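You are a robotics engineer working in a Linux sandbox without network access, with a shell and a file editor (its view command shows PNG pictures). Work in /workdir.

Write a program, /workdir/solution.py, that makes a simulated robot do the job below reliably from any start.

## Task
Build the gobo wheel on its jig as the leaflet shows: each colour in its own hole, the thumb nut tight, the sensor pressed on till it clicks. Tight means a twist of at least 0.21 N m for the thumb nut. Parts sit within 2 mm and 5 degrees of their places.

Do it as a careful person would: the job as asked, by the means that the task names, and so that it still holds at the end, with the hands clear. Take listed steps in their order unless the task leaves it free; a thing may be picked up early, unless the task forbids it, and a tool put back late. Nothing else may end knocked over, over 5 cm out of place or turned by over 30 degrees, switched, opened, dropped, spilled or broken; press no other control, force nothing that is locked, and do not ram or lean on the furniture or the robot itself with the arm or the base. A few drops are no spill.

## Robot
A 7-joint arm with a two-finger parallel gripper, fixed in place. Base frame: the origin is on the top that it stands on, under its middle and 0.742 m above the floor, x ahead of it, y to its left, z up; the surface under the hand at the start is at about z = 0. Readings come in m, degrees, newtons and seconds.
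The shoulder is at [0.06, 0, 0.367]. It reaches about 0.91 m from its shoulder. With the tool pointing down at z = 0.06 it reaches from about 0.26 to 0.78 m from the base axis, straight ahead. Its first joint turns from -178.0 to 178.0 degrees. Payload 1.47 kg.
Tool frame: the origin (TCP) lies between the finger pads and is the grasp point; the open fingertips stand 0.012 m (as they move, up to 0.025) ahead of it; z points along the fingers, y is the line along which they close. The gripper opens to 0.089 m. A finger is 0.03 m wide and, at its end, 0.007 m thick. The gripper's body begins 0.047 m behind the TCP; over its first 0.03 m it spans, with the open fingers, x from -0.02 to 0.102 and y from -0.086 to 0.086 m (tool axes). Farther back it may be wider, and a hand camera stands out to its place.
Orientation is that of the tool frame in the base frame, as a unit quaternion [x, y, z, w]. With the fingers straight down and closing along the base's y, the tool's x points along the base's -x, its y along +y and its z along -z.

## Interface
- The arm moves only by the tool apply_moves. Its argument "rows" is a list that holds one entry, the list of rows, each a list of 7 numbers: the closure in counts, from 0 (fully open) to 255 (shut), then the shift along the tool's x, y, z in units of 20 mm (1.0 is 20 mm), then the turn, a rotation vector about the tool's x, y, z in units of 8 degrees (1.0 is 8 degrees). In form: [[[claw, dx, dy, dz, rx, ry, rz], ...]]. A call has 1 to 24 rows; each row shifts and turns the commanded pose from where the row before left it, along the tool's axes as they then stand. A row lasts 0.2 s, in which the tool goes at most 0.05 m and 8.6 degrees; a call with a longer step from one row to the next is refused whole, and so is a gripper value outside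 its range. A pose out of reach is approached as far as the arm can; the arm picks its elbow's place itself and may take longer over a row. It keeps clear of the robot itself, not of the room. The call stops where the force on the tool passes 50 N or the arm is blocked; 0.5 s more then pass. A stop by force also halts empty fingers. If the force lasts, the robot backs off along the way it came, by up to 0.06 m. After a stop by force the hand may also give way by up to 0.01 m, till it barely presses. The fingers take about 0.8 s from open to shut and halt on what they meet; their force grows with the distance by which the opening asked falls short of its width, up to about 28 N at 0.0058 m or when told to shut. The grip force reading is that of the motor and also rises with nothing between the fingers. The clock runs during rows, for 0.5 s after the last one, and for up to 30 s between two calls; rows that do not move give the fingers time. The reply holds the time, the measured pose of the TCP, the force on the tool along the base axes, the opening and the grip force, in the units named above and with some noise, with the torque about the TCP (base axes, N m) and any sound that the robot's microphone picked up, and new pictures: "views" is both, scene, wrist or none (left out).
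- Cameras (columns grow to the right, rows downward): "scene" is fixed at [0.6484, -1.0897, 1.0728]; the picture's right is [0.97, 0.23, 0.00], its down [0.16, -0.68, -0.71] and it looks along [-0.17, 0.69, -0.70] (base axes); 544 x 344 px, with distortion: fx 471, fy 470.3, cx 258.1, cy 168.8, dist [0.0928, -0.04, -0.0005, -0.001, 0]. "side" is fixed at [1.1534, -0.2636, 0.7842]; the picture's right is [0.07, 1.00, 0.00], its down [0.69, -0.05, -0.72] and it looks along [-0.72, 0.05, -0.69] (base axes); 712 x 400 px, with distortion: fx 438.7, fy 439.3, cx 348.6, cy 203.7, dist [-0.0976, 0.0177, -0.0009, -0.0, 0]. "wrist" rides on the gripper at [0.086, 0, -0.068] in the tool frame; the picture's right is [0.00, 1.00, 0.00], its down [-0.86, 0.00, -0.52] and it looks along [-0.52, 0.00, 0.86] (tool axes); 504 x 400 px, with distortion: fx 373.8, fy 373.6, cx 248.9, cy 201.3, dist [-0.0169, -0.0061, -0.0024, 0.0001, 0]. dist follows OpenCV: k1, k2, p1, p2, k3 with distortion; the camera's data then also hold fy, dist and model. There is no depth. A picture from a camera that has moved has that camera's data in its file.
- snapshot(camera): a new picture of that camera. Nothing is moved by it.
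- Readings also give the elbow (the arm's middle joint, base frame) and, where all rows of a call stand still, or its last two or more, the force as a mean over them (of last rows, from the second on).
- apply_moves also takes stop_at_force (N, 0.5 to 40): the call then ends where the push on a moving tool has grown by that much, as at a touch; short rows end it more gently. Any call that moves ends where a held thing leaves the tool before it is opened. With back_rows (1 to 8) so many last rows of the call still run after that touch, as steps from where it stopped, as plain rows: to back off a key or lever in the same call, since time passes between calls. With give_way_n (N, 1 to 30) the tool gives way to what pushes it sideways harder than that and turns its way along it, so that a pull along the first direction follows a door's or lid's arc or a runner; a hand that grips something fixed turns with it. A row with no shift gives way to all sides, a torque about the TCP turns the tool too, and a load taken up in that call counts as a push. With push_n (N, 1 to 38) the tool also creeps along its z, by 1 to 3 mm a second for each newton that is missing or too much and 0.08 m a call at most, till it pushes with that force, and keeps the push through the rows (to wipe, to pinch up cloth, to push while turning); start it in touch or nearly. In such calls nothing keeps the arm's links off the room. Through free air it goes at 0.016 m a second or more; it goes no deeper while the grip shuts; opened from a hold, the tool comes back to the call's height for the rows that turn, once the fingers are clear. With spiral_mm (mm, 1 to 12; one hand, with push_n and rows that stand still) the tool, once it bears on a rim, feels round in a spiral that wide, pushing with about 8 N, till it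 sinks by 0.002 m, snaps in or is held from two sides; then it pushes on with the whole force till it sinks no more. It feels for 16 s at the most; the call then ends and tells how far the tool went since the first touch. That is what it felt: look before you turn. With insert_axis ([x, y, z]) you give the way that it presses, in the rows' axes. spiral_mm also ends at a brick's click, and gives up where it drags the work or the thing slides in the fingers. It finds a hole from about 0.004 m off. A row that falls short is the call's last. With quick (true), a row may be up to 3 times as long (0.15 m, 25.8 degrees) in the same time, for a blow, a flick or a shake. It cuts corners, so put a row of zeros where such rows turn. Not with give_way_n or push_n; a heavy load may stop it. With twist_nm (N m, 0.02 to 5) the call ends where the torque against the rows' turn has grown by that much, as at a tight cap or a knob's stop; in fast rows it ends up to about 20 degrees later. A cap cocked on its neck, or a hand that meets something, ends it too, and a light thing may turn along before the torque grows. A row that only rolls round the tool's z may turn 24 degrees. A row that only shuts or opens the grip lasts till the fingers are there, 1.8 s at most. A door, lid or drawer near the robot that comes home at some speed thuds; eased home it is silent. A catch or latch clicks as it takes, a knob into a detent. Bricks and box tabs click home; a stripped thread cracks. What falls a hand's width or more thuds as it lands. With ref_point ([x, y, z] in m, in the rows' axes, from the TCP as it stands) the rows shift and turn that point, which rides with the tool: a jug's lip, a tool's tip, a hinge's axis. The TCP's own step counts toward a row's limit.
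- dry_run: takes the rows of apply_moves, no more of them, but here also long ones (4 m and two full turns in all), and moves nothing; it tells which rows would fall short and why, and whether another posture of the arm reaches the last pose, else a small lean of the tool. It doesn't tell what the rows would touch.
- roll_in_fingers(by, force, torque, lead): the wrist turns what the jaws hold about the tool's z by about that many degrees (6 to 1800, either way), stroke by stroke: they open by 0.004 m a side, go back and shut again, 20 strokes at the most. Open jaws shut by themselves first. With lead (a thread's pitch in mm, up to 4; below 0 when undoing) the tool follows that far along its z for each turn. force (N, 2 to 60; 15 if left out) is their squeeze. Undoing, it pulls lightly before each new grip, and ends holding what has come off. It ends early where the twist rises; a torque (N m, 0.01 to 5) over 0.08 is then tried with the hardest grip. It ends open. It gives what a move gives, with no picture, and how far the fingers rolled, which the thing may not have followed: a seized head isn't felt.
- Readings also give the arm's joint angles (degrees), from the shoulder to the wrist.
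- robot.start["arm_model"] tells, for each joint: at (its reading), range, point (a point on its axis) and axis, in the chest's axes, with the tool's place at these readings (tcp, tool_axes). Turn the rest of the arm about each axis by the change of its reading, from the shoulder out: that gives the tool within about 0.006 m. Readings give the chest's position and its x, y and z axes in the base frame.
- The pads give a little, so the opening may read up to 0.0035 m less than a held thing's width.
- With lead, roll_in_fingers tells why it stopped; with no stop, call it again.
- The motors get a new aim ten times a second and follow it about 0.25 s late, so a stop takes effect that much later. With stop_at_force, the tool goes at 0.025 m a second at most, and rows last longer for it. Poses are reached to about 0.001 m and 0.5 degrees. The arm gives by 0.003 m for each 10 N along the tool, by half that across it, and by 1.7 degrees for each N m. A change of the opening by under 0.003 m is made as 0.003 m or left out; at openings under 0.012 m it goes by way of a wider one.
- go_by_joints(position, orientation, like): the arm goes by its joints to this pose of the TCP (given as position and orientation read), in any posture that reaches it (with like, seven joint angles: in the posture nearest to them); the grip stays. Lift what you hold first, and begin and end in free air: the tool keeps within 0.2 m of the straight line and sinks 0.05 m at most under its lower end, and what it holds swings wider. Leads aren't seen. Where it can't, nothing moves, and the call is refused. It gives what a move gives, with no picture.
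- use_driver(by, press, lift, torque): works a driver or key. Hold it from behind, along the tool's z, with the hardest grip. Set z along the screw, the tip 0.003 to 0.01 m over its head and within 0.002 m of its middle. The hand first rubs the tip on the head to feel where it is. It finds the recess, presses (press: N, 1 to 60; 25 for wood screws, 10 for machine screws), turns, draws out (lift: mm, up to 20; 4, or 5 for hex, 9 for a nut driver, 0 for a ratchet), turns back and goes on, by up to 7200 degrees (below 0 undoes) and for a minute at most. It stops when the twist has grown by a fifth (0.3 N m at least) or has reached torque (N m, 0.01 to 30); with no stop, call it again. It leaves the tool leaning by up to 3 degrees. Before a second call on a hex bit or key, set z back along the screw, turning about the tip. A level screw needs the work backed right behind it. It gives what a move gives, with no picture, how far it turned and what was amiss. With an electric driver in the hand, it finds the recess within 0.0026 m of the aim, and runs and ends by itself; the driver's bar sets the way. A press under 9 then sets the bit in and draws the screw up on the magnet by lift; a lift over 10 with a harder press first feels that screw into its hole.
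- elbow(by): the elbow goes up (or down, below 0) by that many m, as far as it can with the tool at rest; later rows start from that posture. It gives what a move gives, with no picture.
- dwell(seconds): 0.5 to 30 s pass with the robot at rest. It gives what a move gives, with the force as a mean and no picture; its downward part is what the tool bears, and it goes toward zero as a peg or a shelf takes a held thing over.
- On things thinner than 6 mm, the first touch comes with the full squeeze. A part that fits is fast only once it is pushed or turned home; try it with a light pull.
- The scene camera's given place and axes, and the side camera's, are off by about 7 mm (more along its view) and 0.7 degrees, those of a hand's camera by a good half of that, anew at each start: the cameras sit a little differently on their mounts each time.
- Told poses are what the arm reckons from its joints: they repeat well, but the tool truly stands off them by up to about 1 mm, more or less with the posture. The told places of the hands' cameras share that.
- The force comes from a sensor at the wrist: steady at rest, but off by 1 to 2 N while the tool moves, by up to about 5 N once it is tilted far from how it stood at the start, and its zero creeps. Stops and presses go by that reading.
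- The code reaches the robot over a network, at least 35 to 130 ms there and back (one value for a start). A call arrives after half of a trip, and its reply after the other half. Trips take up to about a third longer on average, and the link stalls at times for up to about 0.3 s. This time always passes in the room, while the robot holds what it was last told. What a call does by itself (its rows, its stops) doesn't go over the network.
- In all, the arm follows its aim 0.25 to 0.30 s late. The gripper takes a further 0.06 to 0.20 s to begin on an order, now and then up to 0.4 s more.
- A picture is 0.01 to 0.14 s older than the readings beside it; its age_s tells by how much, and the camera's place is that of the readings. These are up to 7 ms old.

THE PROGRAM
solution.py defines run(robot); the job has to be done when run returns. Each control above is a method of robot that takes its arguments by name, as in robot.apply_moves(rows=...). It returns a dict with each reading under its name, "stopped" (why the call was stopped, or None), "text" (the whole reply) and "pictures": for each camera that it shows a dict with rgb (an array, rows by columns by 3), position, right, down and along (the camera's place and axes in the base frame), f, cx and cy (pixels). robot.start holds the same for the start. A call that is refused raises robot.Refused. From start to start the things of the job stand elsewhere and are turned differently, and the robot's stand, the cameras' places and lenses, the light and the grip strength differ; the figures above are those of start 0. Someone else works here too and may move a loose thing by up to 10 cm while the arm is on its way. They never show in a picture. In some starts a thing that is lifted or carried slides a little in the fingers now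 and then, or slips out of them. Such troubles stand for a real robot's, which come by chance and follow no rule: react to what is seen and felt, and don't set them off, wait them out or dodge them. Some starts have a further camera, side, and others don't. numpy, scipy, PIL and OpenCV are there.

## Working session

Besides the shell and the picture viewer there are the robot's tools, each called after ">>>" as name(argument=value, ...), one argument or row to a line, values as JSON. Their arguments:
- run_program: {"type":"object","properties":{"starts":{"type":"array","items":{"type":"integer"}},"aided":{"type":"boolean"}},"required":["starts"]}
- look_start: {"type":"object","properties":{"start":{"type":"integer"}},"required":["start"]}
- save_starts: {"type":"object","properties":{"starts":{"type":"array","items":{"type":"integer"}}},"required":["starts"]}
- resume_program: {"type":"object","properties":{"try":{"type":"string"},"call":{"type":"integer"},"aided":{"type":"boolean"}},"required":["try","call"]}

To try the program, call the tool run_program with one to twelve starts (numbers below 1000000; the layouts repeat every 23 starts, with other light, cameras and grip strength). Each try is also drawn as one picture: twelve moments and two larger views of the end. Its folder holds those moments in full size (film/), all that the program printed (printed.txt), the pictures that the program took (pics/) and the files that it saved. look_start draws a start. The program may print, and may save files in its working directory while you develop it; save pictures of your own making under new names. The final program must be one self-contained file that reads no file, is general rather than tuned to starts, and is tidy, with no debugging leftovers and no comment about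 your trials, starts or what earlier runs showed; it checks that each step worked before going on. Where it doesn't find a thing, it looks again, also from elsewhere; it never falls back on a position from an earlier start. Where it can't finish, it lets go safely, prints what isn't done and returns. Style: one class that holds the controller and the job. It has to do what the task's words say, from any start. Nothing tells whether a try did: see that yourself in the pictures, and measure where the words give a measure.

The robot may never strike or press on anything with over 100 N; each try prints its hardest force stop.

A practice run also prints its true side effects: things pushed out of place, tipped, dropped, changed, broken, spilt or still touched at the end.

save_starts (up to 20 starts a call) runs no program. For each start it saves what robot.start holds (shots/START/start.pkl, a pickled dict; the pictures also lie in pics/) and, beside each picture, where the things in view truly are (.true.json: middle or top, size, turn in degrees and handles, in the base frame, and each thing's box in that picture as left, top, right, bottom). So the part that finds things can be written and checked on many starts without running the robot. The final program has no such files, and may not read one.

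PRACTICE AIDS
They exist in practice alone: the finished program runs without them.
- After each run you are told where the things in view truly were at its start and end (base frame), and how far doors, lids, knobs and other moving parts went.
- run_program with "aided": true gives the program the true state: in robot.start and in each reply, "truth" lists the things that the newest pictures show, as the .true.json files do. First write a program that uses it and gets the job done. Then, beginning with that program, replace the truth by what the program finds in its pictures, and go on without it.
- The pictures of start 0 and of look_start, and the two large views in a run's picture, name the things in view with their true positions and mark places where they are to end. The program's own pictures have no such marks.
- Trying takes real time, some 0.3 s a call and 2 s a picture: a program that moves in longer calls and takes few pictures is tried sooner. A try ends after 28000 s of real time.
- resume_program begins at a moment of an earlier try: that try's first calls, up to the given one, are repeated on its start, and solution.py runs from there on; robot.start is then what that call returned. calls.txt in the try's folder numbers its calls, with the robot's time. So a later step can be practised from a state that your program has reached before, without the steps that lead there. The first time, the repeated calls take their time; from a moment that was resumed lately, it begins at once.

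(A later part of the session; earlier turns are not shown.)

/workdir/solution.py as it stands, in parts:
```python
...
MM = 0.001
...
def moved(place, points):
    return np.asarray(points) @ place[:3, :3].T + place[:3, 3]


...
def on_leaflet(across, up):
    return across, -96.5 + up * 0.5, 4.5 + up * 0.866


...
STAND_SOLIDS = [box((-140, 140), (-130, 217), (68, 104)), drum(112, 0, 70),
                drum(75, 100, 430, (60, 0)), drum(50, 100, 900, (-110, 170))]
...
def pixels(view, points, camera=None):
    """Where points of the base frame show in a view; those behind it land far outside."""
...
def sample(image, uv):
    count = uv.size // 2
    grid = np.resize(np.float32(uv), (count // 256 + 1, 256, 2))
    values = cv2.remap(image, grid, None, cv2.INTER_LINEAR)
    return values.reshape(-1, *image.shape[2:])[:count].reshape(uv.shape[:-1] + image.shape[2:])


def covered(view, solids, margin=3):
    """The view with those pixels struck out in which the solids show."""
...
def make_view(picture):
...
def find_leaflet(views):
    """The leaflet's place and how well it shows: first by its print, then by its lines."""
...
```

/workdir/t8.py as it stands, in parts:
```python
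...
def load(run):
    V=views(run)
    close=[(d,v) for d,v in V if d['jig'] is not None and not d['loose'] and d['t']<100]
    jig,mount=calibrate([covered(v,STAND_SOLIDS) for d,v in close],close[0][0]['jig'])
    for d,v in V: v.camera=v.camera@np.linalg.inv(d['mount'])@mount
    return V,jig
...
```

>>> run_program(
  starts=[184,185,186,187,188,189,190,191,192,193,194,221],
)

```text
start 184: the program ran to its end; ended at 653 s after 380 calls; force stops 0; side effects: none; picture: runs/034_start184/film.png
truly, at the start (base frame, m): gobo carrier middle [0.268, 0.029, 0.008], turned -31.0 degrees; red gobo middle [0.485, -0.337, 0.009], turned -42.0 degrees; white gobo middle [0.421, -0.245, 0.009], turned 4.0 degrees; green gobo middle [0.706, -0.456, 0.009], turned 45.0 degrees; orange gobo middle [0.456, 0.021, 0.009], turned 86.0 degrees; purple gobo middle [0.513, -0.185, 0.009], turned 138.0 degrees; yellow gobo middle [0.528, -0.386, 0.009], turned 161.0 degrees; blue gobo middle [0.603, -0.249, 0.009], turned 101.0 degrees; pink gobo middle [0.581, -0.054, 0.009], turned 133.0 degrees; retaining disc middle [0.334, 0.28, 0.007], turned -65.0 degrees; nylon collar middle [0.462, 0.169, 0.005], turned 64.0 degrees; thumb nut middle [0.652, -0.044, 0.007], turned 11.0 degrees; index sensor middle [0.606, -0.127, 0.011], turned 77.0 degrees; leaflet middle [0.716, 0.114, 0.133], turned -49.0 degrees
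truly, at the end (base frame, m): gobo carrier middle [0.405, -0.096, 0.066], turned -50.0 degrees; red gobo middle [0.461, -0.105, 0.065], turned -89.0 degrees; white gobo middle [0.454, -0.068, 0.065], turned 46.0 degrees; green gobo middle [0.424, -0.043, 0.065], turned 79.0 degrees; orange gobo middle [0.386, -0.044, 0.065], turned 7.0 degrees; purple gobo middle [0.357, -0.068, 0.065], turned -113.0 degrees; yellow gobo middle [0.351, -0.106, 0.065], turned 131.0 degrees; blue gobo middle [0.369, -0.139, 0.065], turned 92.0 degrees; pink gobo middle [0.406, -0.152, 0.065], turned 55.0 degrees; retaining disc middle [0.405, -0.096, 0.081], turned -110.0 degrees; nylon collar middle [0.405, -0.096, 0.092], turned 54.0 degrees; thumb nut middle [0.405, -0.096, 0.104], turned 6.0 degrees; index sensor middle [0.461, -0.163, 0.073], turned -50.0 degrees; leaflet middle [0.716, 0.114, 0.133], turned -49.0 degrees
The gobo wheel is built.

start 185: the program ran to its end; ended at 988 s after 540 calls; force stops 0; side effects: none; picture: runs/034_start185/film.png
truly, at the start (base frame, m): gobo carrier middle [0.2, 0.657, 0.008], turned -19.0 degrees; red gobo middle [0.059, 0.393, 0.009], turned -3.0 degrees; white gobo middle [0.321, 0.147, 0.009], turned -84.0 degrees; green gobo middle [0.367, 0.077, 0.009], turned 89.0 degrees; orange gobo middle [0.427, 0.429, 0.009], turned -63.0 degrees; purple gobo middle [0.463, 0.112, 0.009], turned -49.0 degrees; yellow gobo middle [0.208, 0.251, 0.009], turned -155.0 degrees; blue gobo middle [0.168, 0.468, 0.009], turned 0.0 degrees; pink gobo middle [0.408, 0.507, 0.009], turned -161.0 degrees; retaining disc middle [0.475, 0.241, 0.007], turned -175.0 degrees; nylon collar middle [0.317, 0.282, 0.005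], turned -35.0 degrees; thumb nut middle [0.373, 0.261, 0.007], turned -90.0 degrees; index sensor middle [0.265, -0.106, 0.011], turned 151.0 degrees
truly, at the end (base frame, m): gobo carrier middle [0.286, 0.419, 0.066], turned -92.0 degrees; red gobo middle [0.32, 0.375, 0.065], turned -47.0 degrees; white gobo middle [0.341, 0.408, 0.065], turned -28.0 degrees; green gobo middle [0.335, 0.445, 0.065], turned -153.0 degrees; orange gobo middle [0.307, 0.471, 0.065], turned -15.0 degrees; purple gobo middle [0.27, 0.473, 0.065], turned -43.0 degrees; yellow gobo middle [0.239, 0.449, 0.065], turned -146.0 degrees; blue gobo middle [0.231, 0.412, 0.065], turned -23.0 degrees; pink gobo middle [0.249, 0.378, 0.065], turned -134.0 degrees; retaining disc middle [0.287, 0.419, 0.081], turned 147.0 degrees; nylon collar middle [0.287, 0.419, 0.092], turned -66.0 degrees; thumb nut middle [0.286, 0.419, 0.104], turned -120.0 degrees; index sensor middle [0.283, 0.331, 0.073], turned -93.0 degrees
Slipped out of the fingers: carrier.
Slipped out of the fingers: sensor.
Slipped out of the fingers: sensor.
The gobo wheel is built.

start 186: the program ran to its end; ended at 784 s after 457 calls; force stops 0; side effects: none; picture: runs/034_start186/film.png
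truly, at the start (base frame, m): gobo carrier middle [0.248, 0.094, 0.008], turned -14.0 degrees; red gobo middle [0.628, -0.236, 0.009], turned -180.0 degrees; white gobo middle [0.8, -0.259, 0.009], turned 1.0 degrees; green gobo middle [0.643, -0.174, 0.009], turned -33.0 degrees; orange gobo middle [0.655, -0.375, 0.009], turned 156.0 degrees; purple gobo middle [0.78, -0.347, 0.009], turned -14.0 degrees; yellow gobo middle [0.594, -0.12, 0.009], turned 163.0 degrees; blue gobo middle [0.576, -0.052, 0.009], turned 26.0 degrees; pink gobo middle [0.424, 0.068, 0.009], turned 14.0 degrees; retaining disc middle [0.469, 0.163, 0.007], turned -47.0 degrees; nylon collar middle [0.358, 0.272, 0.005], turned 13.0 degrees; thumb nut middle [0.455, -0.227, 0.007], turned -100.0 degrees; index sensor middle [0.517, 0.059, 0.011], turned -60.0 degrees; leaflet middle [0.609, 0.302, 0.133], turned -40.0 degrees
truly, at the end (base frame, m): gobo carrier middle [0.429, -0.06, 0.066], turned -41.0 degrees; red gobo middle [0.486, -0.061, 0.065], turned 143.0 degrees; white gobo middle [0.474, -0.025, 0.065], turned -11.0 degrees; green gobo middle [0.44, -0.004, 0.065], turned -1.0 degrees; orange gobo middle [0.403, -0.011, 0.065], turned 145.0 degrees; purple gobo middle [0.378, -0.039, 0.065], turned 83.0 degrees; yellow gobo middle [0.377, -0.078, 0.065], turned 113.0 degrees; blue gobo middle [0.4, -0.108, 0.065], turned -44.0 degrees; pink gobo middle [0.438, -0.115, 0.065], turned -126.0 degrees; retaining disc middle [0.43, -0.06, 0.081], turned -101.0 degrees; nylon collar middle [0.43, -0.06, 0.092], turned -41.0 degrees; thumb nut middle [0.43, -0.06, 0.104], turned -54.0 degrees; index sensor middle [0.496, -0.118, 0.073], turned -41.0 degrees; leaflet middle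 [0.609, 0.302, 0.133], turned -40.0 degrees
Slid in the fingers: collar.
Slipped out of the fingers: nut.
The gobo wheel is built.

start 187: the program ran to its end; ended at 709 s after 411 calls; force stops 0; side effects: none; picture: runs/034_start187/film.png
truly, at the start (base frame, m): gobo carrier middle [0.503, 0.261, 0.008], turned -68.0 degrees; red gobo middle [0.372, -0.171, 0.009], turned -123.0 degrees; white gobo middle [0.345, 0.144, 0.009], turned -115.0 degrees; green gobo middle [0.174, -0.276, 0.009], turned 12.0 degrees; orange gobo middle [0.47, -0.04, 0.009], turned 37.0 degrees; purple gobo middle [0.265, 0.032, 0.009], turned -163.0 degrees; yellow gobo middle [0.008, -0.209, 0.009], turned -171.0 degrees; blue gobo middle [0.201, -0.001, 0.009], turned 68.0 degrees; pink gobo middle [0.574, -0.04, 0.009], turned 38.0 degrees; retaining disc middle [0.631, 0.029, 0.007], turned -112.0 degrees; nylon collar middle [0.76, 0.06, 0.005], turned 12.0 degrees; thumb nut middle [0.271, -0.126, 0.007], turned 170.0 degrees; index sensor middle [0.153, -0.343, 0.011], turned -121.0 degrees
truly, at the end (base frame, m): gobo carrier middle [0.397, 0.044, 0.066], turned -131.0 degrees; red gobo middle [0.396, -0.012, 0.065], turned -82.0 degrees; white gobo middle [0.433, 0.0, 0.065], turned 167.0 degrees; green gobo middle [0.452, 0.034, 0.065], turned 175.0 degrees; orange gobo middle [0.446, 0.071, 0.065], turned 109.0 degrees; purple gobo middle [0.417, 0.096, 0.065], turned 162.0 degrees; yellow gobo middle [0.378, 0.096, 0.065], turned -37.0 degrees; blue gobo middle [0.349, 0.072, 0.065], turned -174.0 degrees; pink gobo middle [0.342, 0.035, 0.065], turned 49.0 degrees; retaining disc middle [0.398, 0.043, 0.081], turned -131.0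 degrees; nylon collar middle [0.397, 0.043, 0.092], turned 30.0 degrees; thumb nut middle [0.397, 0.044, 0.104], turned -163.0 degrees; index sensor middle [0.339, -0.022, 0.073], turned -131.0 degrees; leaflet middle [0.634, -0.263, 0.133], turned -131.0 degrees
The gobo wheel is built.

start 188: the program ran to its end; ended at 664 s after 391 calls; force stops 0; side effects: none; picture: runs/034_start188/film.png
truly, at the start (base frame, m): gobo carrier middle [0.21, 0.251, 0.008], turned -23.0 degrees; red gobo middle [0.612, -0.07, 0.009], turned -148.0 degrees; white gobo middle [0.721, -0.375, 0.009], turned -87.0 degrees; green gobo middle [0.484, -0.18, 0.009], turned -13.0 degrees; orange gobo middle [0.375, -0.345, 0.009], turned 160.0 degrees; purple gobo middle [0.556, -0.273, 0.009], turned -137.0 degrees; yellow gobo middle [0.606, -0.232, 0.009], turned -117.0 degrees; blue gobo middle [0.55, -0.091, 0.009], turned 82.0 degrees; pink gobo middle [0.562, 0.028, 0.009], turned 44.0 degrees; retaining disc middle [0.455, 0.109, 0.007], turned -81.0 degrees; nylon collar middle [0.337, 0.142, 0.005], turned 144.0 degrees; thumb nut middle [0.687, -0.016, 0.007], turned 46.0 degrees; index sensor middle [0.664, -0.188, 0.011], turned 42.0 degrees; leaflet middle [0.609, 0.293, 0.133], turned -44.0 degrees
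truly, at the end (base frame, m): gobo carrier middle [0.372, -0.018, 0.066], turned -43.0 degrees; red gobo middle [0.429, -0.021, 0.065], turned 140.0 degrees; white gobo middle [0.417, 0.016, 0.065], turned -97.0 degrees; green gobo middle [0.385, 0.036, 0.065], turned 3.0 degrees; orange gobo middle [0.347, 0.032, 0.065], turned 168.0 degrees; purple gobo middle [0.321, 0.003, 0.065], turned -41.0 degrees; yellow gobo middle [0.319, -0.034, 0.065], turned -160.0 degrees; blue gobo middle [0.342, -0.066, 0.065], turned 67.0 degrees; pink gobo middle [0.379, -0.074, 0.065], turned -30.0 degrees; retaining disc middle [0.372, -0.018, 0.081], turned -104.0 degrees; nylon collar middle [0.372, -0.018, 0.092], turned 71.0 degrees; thumb nut middle [0.372, -0.018, 0.104], turned 29.0 degrees; index sensor middle [0.436, -0.078, 0.073], turned -42.0 degrees; leaflet middle [0.609, 0.293, 0.133], turned -44.0 degrees
The gobo wheel is built.

start 189: the program ran to its end; ended at 769 s after 466 calls; force stops 0; side effects: none; picture: runs/034_start189/film.png
truly, at the start (base frame, m): gobo carrier middle [0.581, -0.465, 0.008], turned 166.0 degrees; red gobo middle [0.186, -0.383, 0.009], turned 72.0 degrees; white gobo middle [0.189, -0.04, 0.009], turned 5.0 degrees; green gobo middle [0.372, 0.031, 0.009], turned 25.0 degrees; orange gobo middle [0.232, -0.263, 0.009], turned 96.0 degrees; purple gobo middle [0.241, -0.14, 0.009], turned 136.0 degrees; yellow gobo middle [0.268, 0.088, 0.009], turned 34.0 degrees; blue gobo middle [0.511, -0.13, 0.009], turned -75.0 degrees; pink gobo middle [0.553, -0.224, 0.009], turned 123.0 degrees; retaining disc middle [0.458, -0.652, 0.007], turned 34.0 degrees; nylon collar middle [0.278, -0.328,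 0.005], turned -14.0 degrees; thumb nut middle [0.092, -0.216, 0.007], turned -94.0 degrees; index sensor middle [0.333, -0.41, 0.011], turned 118.0 degrees
truly, at the end (base frame, m): gobo carrier middle [0.442, -0.281, 0.066], turned 131.0 degrees; red gobo middle [0.387, -0.272, 0.065], turned 29.0 degrees; white gobo middle [0.395, -0.31, 0.065], turned -31.0 degrees; green gobo middle [0.425, -0.334, 0.065], turned 5.0 degrees; orange gobo middle [0.463, -0.334, 0.065], turned 105.0 degrees; purple gobo middle [0.492, -0.308, 0.065], turned 56.0 degrees; yellow gobo middle [0.497, -0.27, 0.065], turned -56.0 degrees; blue gobo middle [0.477, -0.237, 0.065], turned -86.0 degrees; pink gobo middle [0.441, -0.226, 0.065], turned 41.0 degrees; retaining disc middle [0.443, -0.282, 0.081], turned 71.0 degrees; nylon collar middle [0.443, -0.282, 0.092], turned 7.0 degrees; thumb nut middle [0.443, -0.281, 0.104], turned -62.0 degrees; index sensor middle [0.385, -0.215, 0.073], turned 131.0 degrees; leaflet middle [0.094, -0.497, 0.133], turned 134.0 degrees
The gobo wheel is built.

start 190: the program ran to its end; ended at 672 s after 404 calls; force stops 0; side effects: none; picture: runs/034_start190/film.png
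truly, at the start (base frame, m): gobo carrier middle [0.158, 0.252, 0.008], turned -8.0 degrees; red gobo middle [0.367, -0.267, 0.009], turned -76.0 degrees; white gobo middle [0.454, -0.112, 0.009], turned -29.0 degrees; green gobo middle [0.614, -0.306, 0.009], turned -172.0 degrees; orange gobo middle [0.297, -0.113, 0.009], turned 139.0 degrees; purple gobo middle [0.337, -0.392, 0.009], turned -158.0 degrees; yellow gobo middle [0.507, -0.185, 0.009], turned 66.0 degrees; blue gobo middle [0.593, 0.109, 0.009], turned 155.0 degrees; pink gobo middle [0.526, -0.048, 0.009], turned 142.0 degrees; retaining disc middle [0.441, 0.23, 0.007], turned -17.0 degrees; nylon collar middle [0.498, 0.01, 0.005], turned -97.0 degrees; thumb nut middle [0.676, -0.1, 0.007], turned -100.0 degrees; index sensor middle [0.346, 0.158, 0.011], turned 36.0 degrees
truly, at the end (base frame, m): gobo carrier middle [0.326, 0.035, 0.066], turned -50.0 degrees; red gobo middle [0.381, 0.025, 0.065], turned -85.0 degrees; white gobo middle [0.375, 0.063, 0.065], turned -58.0 degrees; green gobo middle [0.345, 0.088, 0.065], turned -152.0 degrees; orange gobo middle [0.307, 0.088, 0.065], turned 79.0 degrees; purple gobo middle [0.278, 0.063, 0.065], turned -48.0 degrees; yellow gobo middle [0.27, 0.026, 0.065], turned 16.0 degrees; blue gobo middle [0.289, -0.007, 0.065], turned 144.0 degrees; pink gobo middle [0.325, -0.021, 0.065], turned 62.0 degrees; retaining disc middle [0.327, 0.036, 0.081], turned -51.0 degrees; nylon collar middle [0.326, 0.036, 0.092], turned -88.0 degrees; thumb nut middle [0.326, 0.036, 0.104], turned -95.0 degrees; index sensor middle [0.382, -0.032, 0.073], turned -51.0 degrees; leaflet middle [0.669, 0.249, 0.133], turned -51.0 degrees
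The gobo wheel is built.

start 191: the program ran to its end; ended at 778 s after 450 calls; force stops 0; side effects: none; picture: runs/034_start191/film.png
truly, at the start (base frame, m): gobo carrier middle [0.044, 0.388, 0.008], turned 144.0 degrees; red gobo middle [0.673, 0.181, 0.009], turned -1.0 degrees; white gobo middle [0.665, 0.317, 0.009], turned 12.0 degrees; green gobo middle [0.729, 0.258, 0.009], turned -81.0 degrees; orange gobo middle [0.762, 0.102, 0.009], turned -64.0 degrees; purple gobo middle [0.832, 0.144, 0.009], turned -114.0 degrees; yellow gobo middle [0.372, 0.362, 0.009], turned 16.0 degrees; blue gobo middle [0.34, 0.073, 0.009], turned -40.0 degrees; pink gobo middle [0.513, 0.259, 0.009], turned -108.0 degrees; retaining disc middle [0.254, 0.358, 0.007], turned 157.0 degrees; nylon collar middle [0.293, 0.146, 0.005], turned 105.0 degrees; thumb nut middle [0.721, 0.392, 0.007], turned -48.0 degrees; index sensor middle [0.586, 0.296, 0.011], turned 24.0 degrees
truly, at the end (base frame, m): gobo carrier middle [0.359, 0.233, 0.066], turned -5.0 degrees; red gobo middle [0.405, 0.265, 0.065], turned -44.0 degrees; white gobo middle [0.374, 0.287, 0.065], turned -20.0 degrees; green gobo middle [0.335, 0.283, 0.065], turned -66.0 degrees; orange gobo middle [0.309, 0.257, 0.065], turned -91.0 degrees; purple gobo middle [0.305, 0.219, 0.065], turned -15.0 degrees; yellow gobo middle [0.327, 0.187, 0.065], turned -58.0 degrees; blue gobo middle [0.364, 0.177, 0.065], turned -35.0 degrees; pink gobo middle [0.398, 0.192, 0.065], turned -153.0 degrees; retaining disc middle [0.359, 0.232, 0.081], turned 113.0 degrees; nylon collar middle [0.36, 0.233, 0.092], turned 48.0 degrees; thumb nut middle [0.36, 0.232, 0.104], turned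 -56.0 degrees; index sensor middle [0.447, 0.223, 0.073], turned -6.0 degrees; leaflet middle [0.457, 0.59, 0.133], turned -2.0 degrees
The gobo wheel is built.

start 192: the program ran to its end; ended at 653 s after 382 calls; force stops 0; side effects: none; picture: runs/034_start192/film.png
truly, at the start (base frame, m): gobo carrier middle [0.018, 0.332, 0.008], turned 60.0 degrees; red gobo middle [0.537, 0.43, 0.009], turned -129.0 degrees; white gobo middle [0.473, 0.294, 0.009], turned 71.0 degrees; green gobo middle [0.497, 0.136, 0.009], turned 3.0 degrees; orange gobo middle [0.421, 0.198, 0.009], turned -33.0 degrees; purple gobo middle [0.543, 0.308, 0.009], turned -117.0 degrees; yellow gobo middle [0.613, -0.014, 0.009], turned 122.0 degrees; blue gobo middle [0.561, 0.194, 0.009], turned 117.0 degrees; pink gobo middle [0.369, 0.139, 0.009], turned 174.0 degrees; retaining disc middle [0.257, 0.32, 0.007], turned -4.0 degrees; nylon collar middle [0.488, 0.242, 0.005], turned 96.0 degrees; thumb nut middle [0.391, 0.051, 0.007], turned 135.0 degrees; index sensor middle [0.624, 0.122, 0.011], turned 164.0 degrees; leaflet middle [0.38, 0.596, 0.133], turned -5.0 degrees
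truly, at the end (base frame, m): gobo carrier middle [0.224, 0.201, 0.066], turned -6.0 degrees; red gobo middle [0.271, 0.232, 0.065], turned 165.0 degrees; white gobo middle [0.239, 0.254, 0.065], turned 48.0 degrees; green gobo middle [0.201, 0.252, 0.065], turned 17.0 degrees; orange gobo middle [0.174, 0.227, 0.065], turned -69.0 degrees; purple gobo middle [0.169, 0.188, 0.065], turned -147.0 degrees; yellow gobo middle [0.191, 0.156, 0.065], turned 94.0 degrees; blue gobo middle [0.227, 0.145, 0.065], turned 64.0 degrees; pink gobo middle [0.263, 0.16, 0.065], turned 117.0 degrees; retaining disc middle [0.223, 0.2, 0.081], turned -6.0 degrees; nylon collar middle [0.224, 0.201, 0.092], turned 119.0 degrees; thumb nut middle [0.224, 0.201, 0.104], turned 169.0 degrees; index sensor middle [0.311, 0.192, 0.073], turned -6.0 degrees; leaflet middle [0.38, 0.596, 0.133], turned -5.0 degrees
The gobo wheel is built.

start 193: the program ran to its end; ended at 703 s after 423 calls; force stops 0; side effects: none; picture: runs/034_start193/film.png
truly, at the start (base frame, m): gobo carrier middle [0.653, 0.315, 0.008], turned -109.0 degrees; red gobo middle [0.295, -0.131, 0.009], turned 108.0 degrees; white gobo middle [0.159, 0.032, 0.009], turned -106.0 degrees; green gobo middle [0.374, -0.095, 0.009], turned -121.0 degrees; orange gobo middle [0.344, -0.01, 0.009], turned -15.0 degrees; purple gobo middle [0.309, 0.067, 0.009], turned 26.0 degrees; yellow gobo middle [0.37, 0.29, 0.009], turned -133.0 degrees; blue gobo middle [0.548, 0.054, 0.009], turned 153.0 degrees; pink gobo middle [0.477, -0.001, 0.009], turned -124.0 degrees; retaining disc middle [0.77, 0.147, 0.007], turned 114.0 degrees; nylon collar middle [0.555, -0.087, 0.005], turned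 75.0 degrees; thumb nut middle [0.243, -0.173, 0.007], turned 104.0 degrees; index sensor middle [0.629, -0.048, 0.011], turned 47.0 degrees
truly, at the end (base frame, m): gobo carrier middle [0.519, 0.16, 0.066], turned -137.0 degrees; red gobo middle [0.513, 0.105, 0.065], turned 152.0 degrees; white gobo middle [0.55, 0.114, 0.065], turned -77.0 degrees; green gobo middle [0.574, 0.144, 0.065], turned -19.0 degrees; orange gobo middle [0.571, 0.182, 0.065], turned 28.0 degrees; purple gobo middle [0.545, 0.21, 0.065], turned -18.0 degrees; yellow gobo middle [0.507, 0.214, 0.065], turned -149.0 degrees; blue gobo middle [0.474, 0.193, 0.065], turned -92.0 degrees; pink gobo middle [0.464, 0.157, 0.065], turned -162.0 degrees; retaining disc middle [0.52, 0.159, 0.081], turned 100.0 degrees; nylon collar middle [0.52, 0.159, 0.092], turned 100.0 degrees; thumb nut middle [0.519, 0.159, 0.104], turned 98.0 degrees; index sensor middle [0.455, 0.1, 0.073], turned -137.0 degrees; leaflet middle [0.683, -0.216, 0.133], turned -144.0 degrees
The gobo wheel is built.

start 194: the program ran to its end; ended at 752 s after 449 calls; force stops 0; side effects: none; picture: runs/034_start194/film.png
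truly, at the start (base frame, m): gobo carrier middle [0.248, 0.094, 0.008], turned -33.0 degrees; red gobo middle [0.707, -0.219, 0.009], turned -29.0 degrees; white gobo middle [0.661, -0.254, 0.009], turned -116.0 degrees; green gobo middle [0.47, -0.355, 0.009], turned 22.0 degrees; orange gobo middle [0.599, -0.056, 0.009], turned -100.0 degrees; purple gobo middle [0.573, -0.229, 0.009], turned -152.0 degrees; yellow gobo middle [0.686, -0.154, 0.009], turned -116.0 degrees; blue gobo middle [0.719, -0.385, 0.009], turned -1.0 degrees; pink gobo middle [0.84, -0.279, 0.009], turned -159.0 degrees; retaining disc middle [0.427, 0.146, 0.007], turned 56.0 degrees; nylon collar middle [0.537, 0.018, 0.005], turned -130.0 degrees; thumb nut middle [0.583, -0.359, 0.007], turned -103.0 degrees; index sensor middle [0.537, -0.085, 0.011], turned 127.0 degrees
truly, at the end (base frame, m): gobo carrier middle [0.433, -0.115, 0.066], turned -52.0 degrees; red gobo middle [0.488, -0.126, 0.065], turned -77.0 degrees; white gobo middle [0.483, -0.088, 0.065], turned -144.0 degrees; green gobo middle [0.454, -0.064, 0.065], turned 53.0 degrees; orange gobo middle [0.415, -0.062, 0.065], turned -141.0 degrees; purple gobo middle [0.386, -0.086, 0.065], turned -74.0 degrees; yellow gobo middle [0.378, -0.123, 0.065], turned 177.0 degrees; blue gobo middle [0.395, -0.157, 0.065], turned 0.0 degrees; pink gobo middle [0.432, -0.172, 0.065], turned 128.0 degrees; retaining disc middle [0.433, -0.115, 0.081], turned 8.0 degrees; nylon collar middle [0.433, -0.115, 0.092], turned -142.0 degrees; thumb nut middle [0.433, -0.115, 0.104], turned -102.0 degrees; index sensor middle [0.487, -0.184, 0.073], turned -52.0 degrees; leaflet middle [0.798, 0.032, 0.133], turned -43.0 degrees
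Slipped out of the fingers: blue.
The gobo wheel is built.

start 221: the program ran to its end; ended at 785 s after 447 calls; force stops 0; side effects: none; picture: runs/034_start221/film.png
truly, at the start (base frame, m): gobo carrier middle [0.251, 0.082, 0.008], turned -28.0 degrees; red gobo middle [0.177, -0.593, 0.009], turned 121.0 degrees; white gobo middle [0.067, -0.304, 0.009], turned -60.0 degrees; green gobo middle [0.303, -0.366, 0.009], turned -128.0 degrees; orange gobo middle [0.173, -0.137, 0.01], turned -76.0 degrees; purple gobo middle [0.418, -0.377, 0.009], turned 16.0 degrees; yellow gobo middle [0.323, -0.547, 0.009], turned -71.0 degrees; blue gobo middle [0.1, -0.189, 0.009], turned 159.0 degrees; pink gobo middle [0.197, -0.297, 0.009], turned 137.0 degrees; retaining disc middle [0.437, 0.079, 0.007], turned -159.0 degrees; nylon collar middle [0.438, -0.259, 0.005], turned 38.0 degrees; thumb nut middle [0.408, -0.134, 0.007], turned -164.0 degrees; index sensor middle [0.424, -0.473, 0.011], turned -148.0 degrees; leaflet middle [0.624, -0.039, 0.133], turned -83.0 degrees
truly, at the end (base frame, m): gobo carrier middle [0.265, -0.147, 0.066], turned -87.0 degrees; red gobo middle [0.303, -0.188, 0.065], turned 98.0 degrees; white gobo middle [0.32, -0.154, 0.065], turned -32.0 degrees; green gobo middle [0.311, -0.117, 0.065], turned -91.0 degrees; orange gobo middle [0.281, -0.094, 0.065], turned 14.0 degrees; purple gobo middle [0.243, -0.096, 0.065], turned 88.0 degrees; yellow gobo middle [0.215, -0.122, 0.065], turned -126.0 degrees; blue gobo middle [0.21, -0.16, 0.065], turned 176.0 degrees; pink gobo middle [0.231, -0.193, 0.065], turned 93.0 degrees; retaining disc middle [0.266, -0.147, 0.081], turned 154.0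 degrees; nylon collar middle [0.265, -0.147, 0.092], turned 30.0 degrees; thumb nut middle [0.265, -0.147, 0.104], turned 114.0 degrees; index sensor middle [0.27, -0.234, 0.073], turned -87.0 degrees; leaflet middle [0.624, -0.039, 0.133], turned -83.0 degrees
Slipped out of the fingers: carrier.
The gobo wheel is built.
```

```bash
cd /workdir; python3 - <<'E'
import glob,cv2,numpy as np,json
from solution import *
ims=[]
for r in sorted(glob.glob('runs/034_start*')):
    f=sorted(glob.glob(r+'/pics/*_wrist.png'))[-1]; im=cv2.resize(cv2.imread(f),None,fx=.8,fy=.8,interpolation=cv2.INTER_AREA)
    cv2.putText(im,r[-3:],(4,20),0,.7,(0,0,255),2); ims.append(im)
cv2.imwrite('v/a.png',np.vstack([np.hstack(ims[i:i+4]) for i in (0,4,8)]))
V=[]
for f in sorted(glob.glob('runs/034_start221/pics/*_wrist.png'))[:16]:
    p=json.load(open(f[:-4]+'.json')); p['rgb']=cv2.imread(f)[...,::-1]; V.append(make_view(p))
L,s=find_leaflet([covered(v,STAND_SOLIDS) for v in V])
a,u=np.meshgrid(np.arange(-215,215,.4),np.arange(305,-5,-.4)); P=moved(L,np.dstack(on_leaflet(a,u))*MM)
v=max(V,key=lambda v:sample(v.usable,pixels(v,P[::20,::20])).mean())
cv2.imwrite('v/b.png',cv2.remap(v.rgb,np.float32(pixels(v,P)),None,cv2.INTER_CUBIC)[...,::-1].clip(0,255))
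E
cmp solution.py runs/034_start221/solution.py && cmp solution.py runs/033_start172/solution.py && echo same; grep -n "#" solution.py | grep -v "\-\-\-\-" | cut -c1-130; grep -n "print(" solution.py
```

```text
same
19:REACH = np.array([-0.3, -0.9]), np.array([0.96, 0.9])   # corners of the area that is searched
20:FAINT_EDGE = 3.0                                        # grey levels per pixel
21:FARTHEST_SHIFT = 0.12                                   # by which someone may have moved a part
23:UNKNOWN_HEIGHT = 0.15                                   # assumed of whatever has not been seen
24:MOUNT_DOUBT = (3, 3, 8, 0.5, 0.5, 0.5)                  # of the wrist camera's place, mm and degrees
104:# Seen from above, the colours run anticlockwise from the index hole, which faces the sensor.
941:ARM_GIVE = 0.00033                                      # m for each N from the side
942:NUT_PITCH, NUT_TRAVEL, NUT_TORQUE = 1.5, 2160, 0.3      # mm, degrees, N m
954:        self.mount = np.eye(4)          # correction to the wrist camera's told place
957:        self.loose = {}                 # name: where the part was last seen
958:        self.fitted = {}                # name: where the part sits on the jig
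959:        self.refused = []               # hand poses that have turned out to be out of reach
979:            print(f"Slipped out of the fingers: {self.held.name}.")
1327:        print(f"Slid in the fingers: {held.name}.")
1650:        print(f"Not seated, to be taken up again: {name}.")
1696:            print("The gobo wheel is built.")
1698:            print(f"Stopped: {trouble}. Not done: {', '.join(self.to_do())}.")[ WARN:0@6.688] global loadsave.cpp:1063 imwrite_ Unsupported depth image for selected encoder is fallbacked to CV_8U.
grep: warning: stray \ before -
grep: warning: stray \ before -
grep: warning: stray \ before -
```

View /workdir/v/a.png

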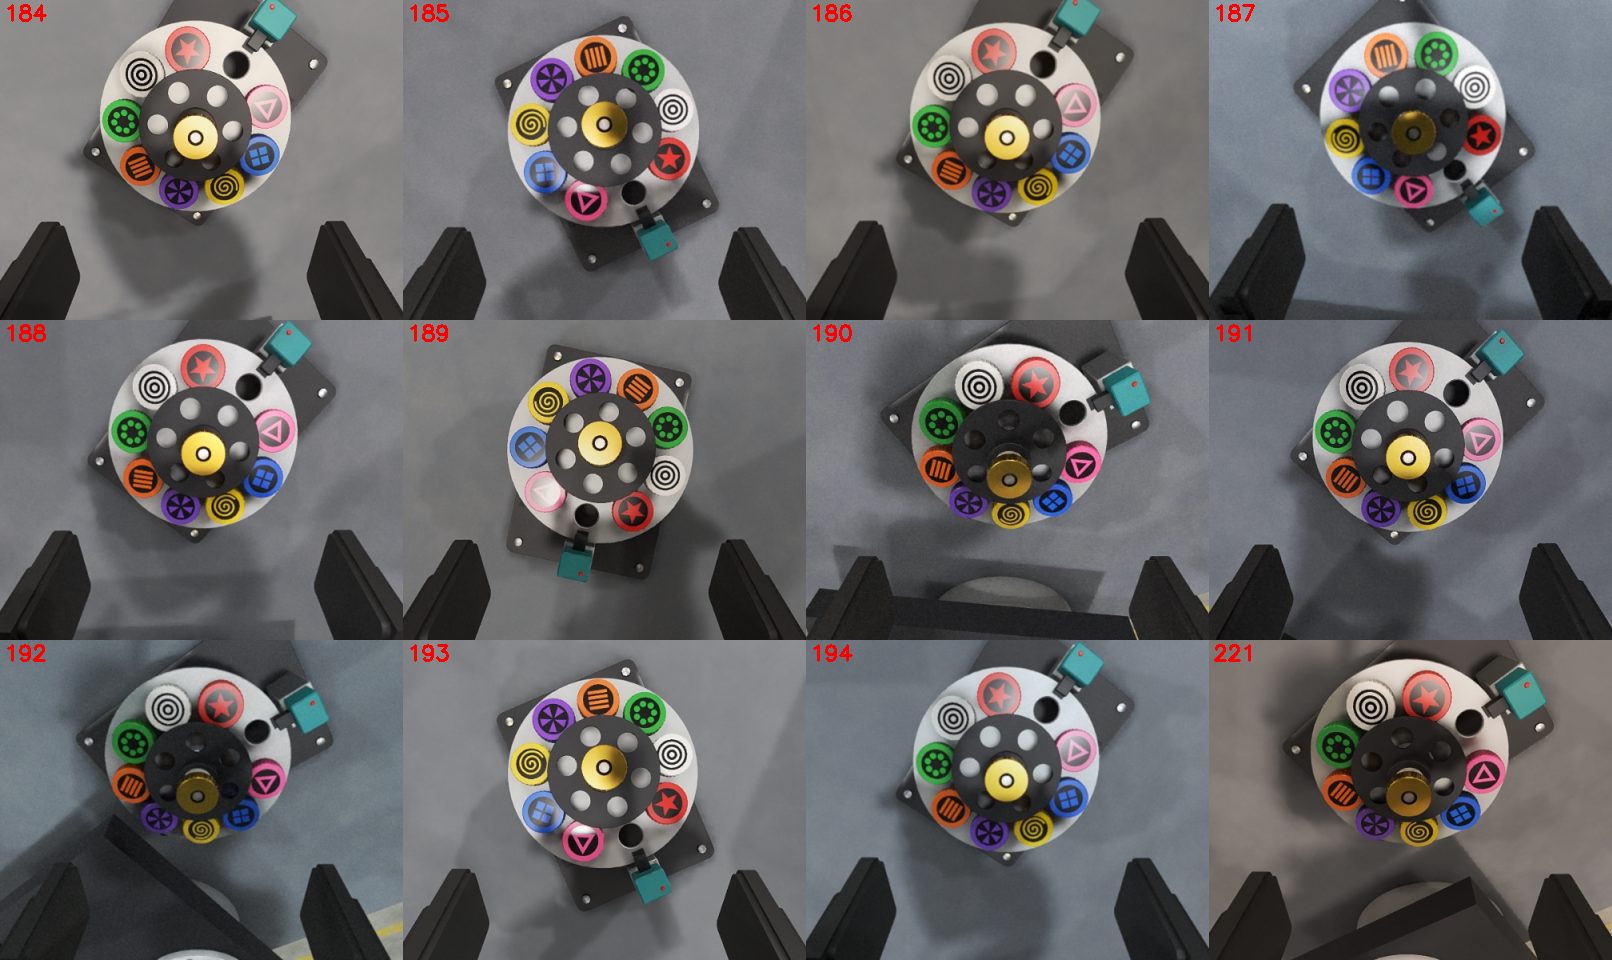

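View /workdir/v/b.png

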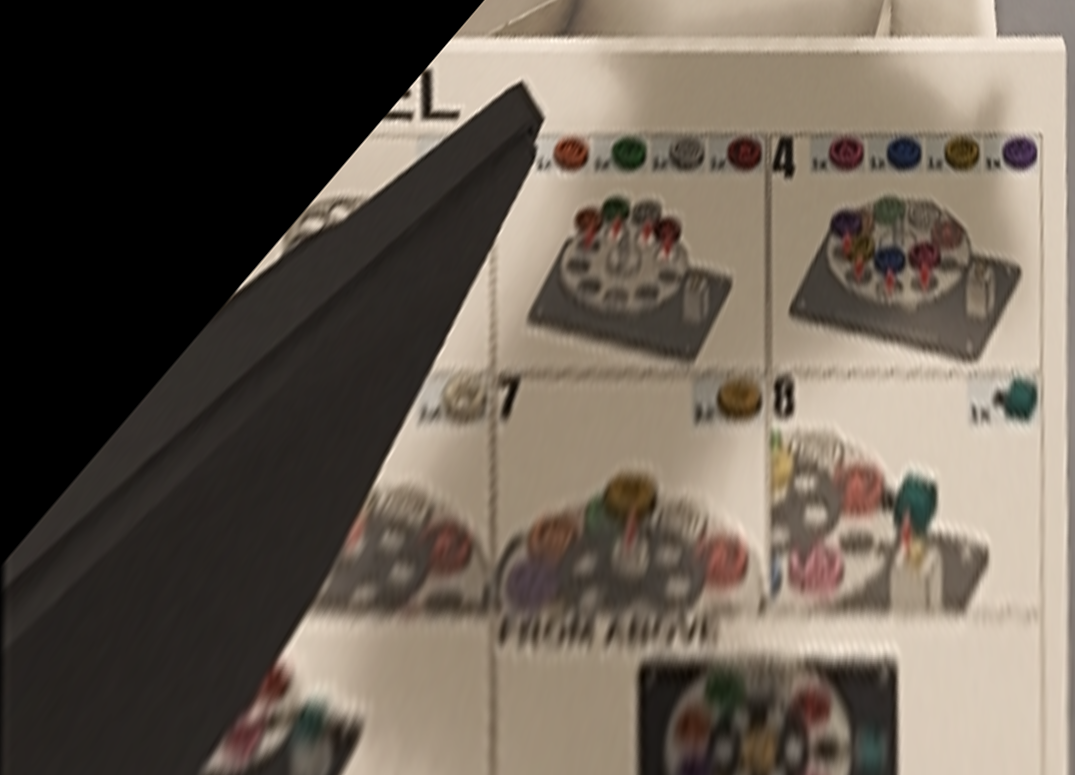

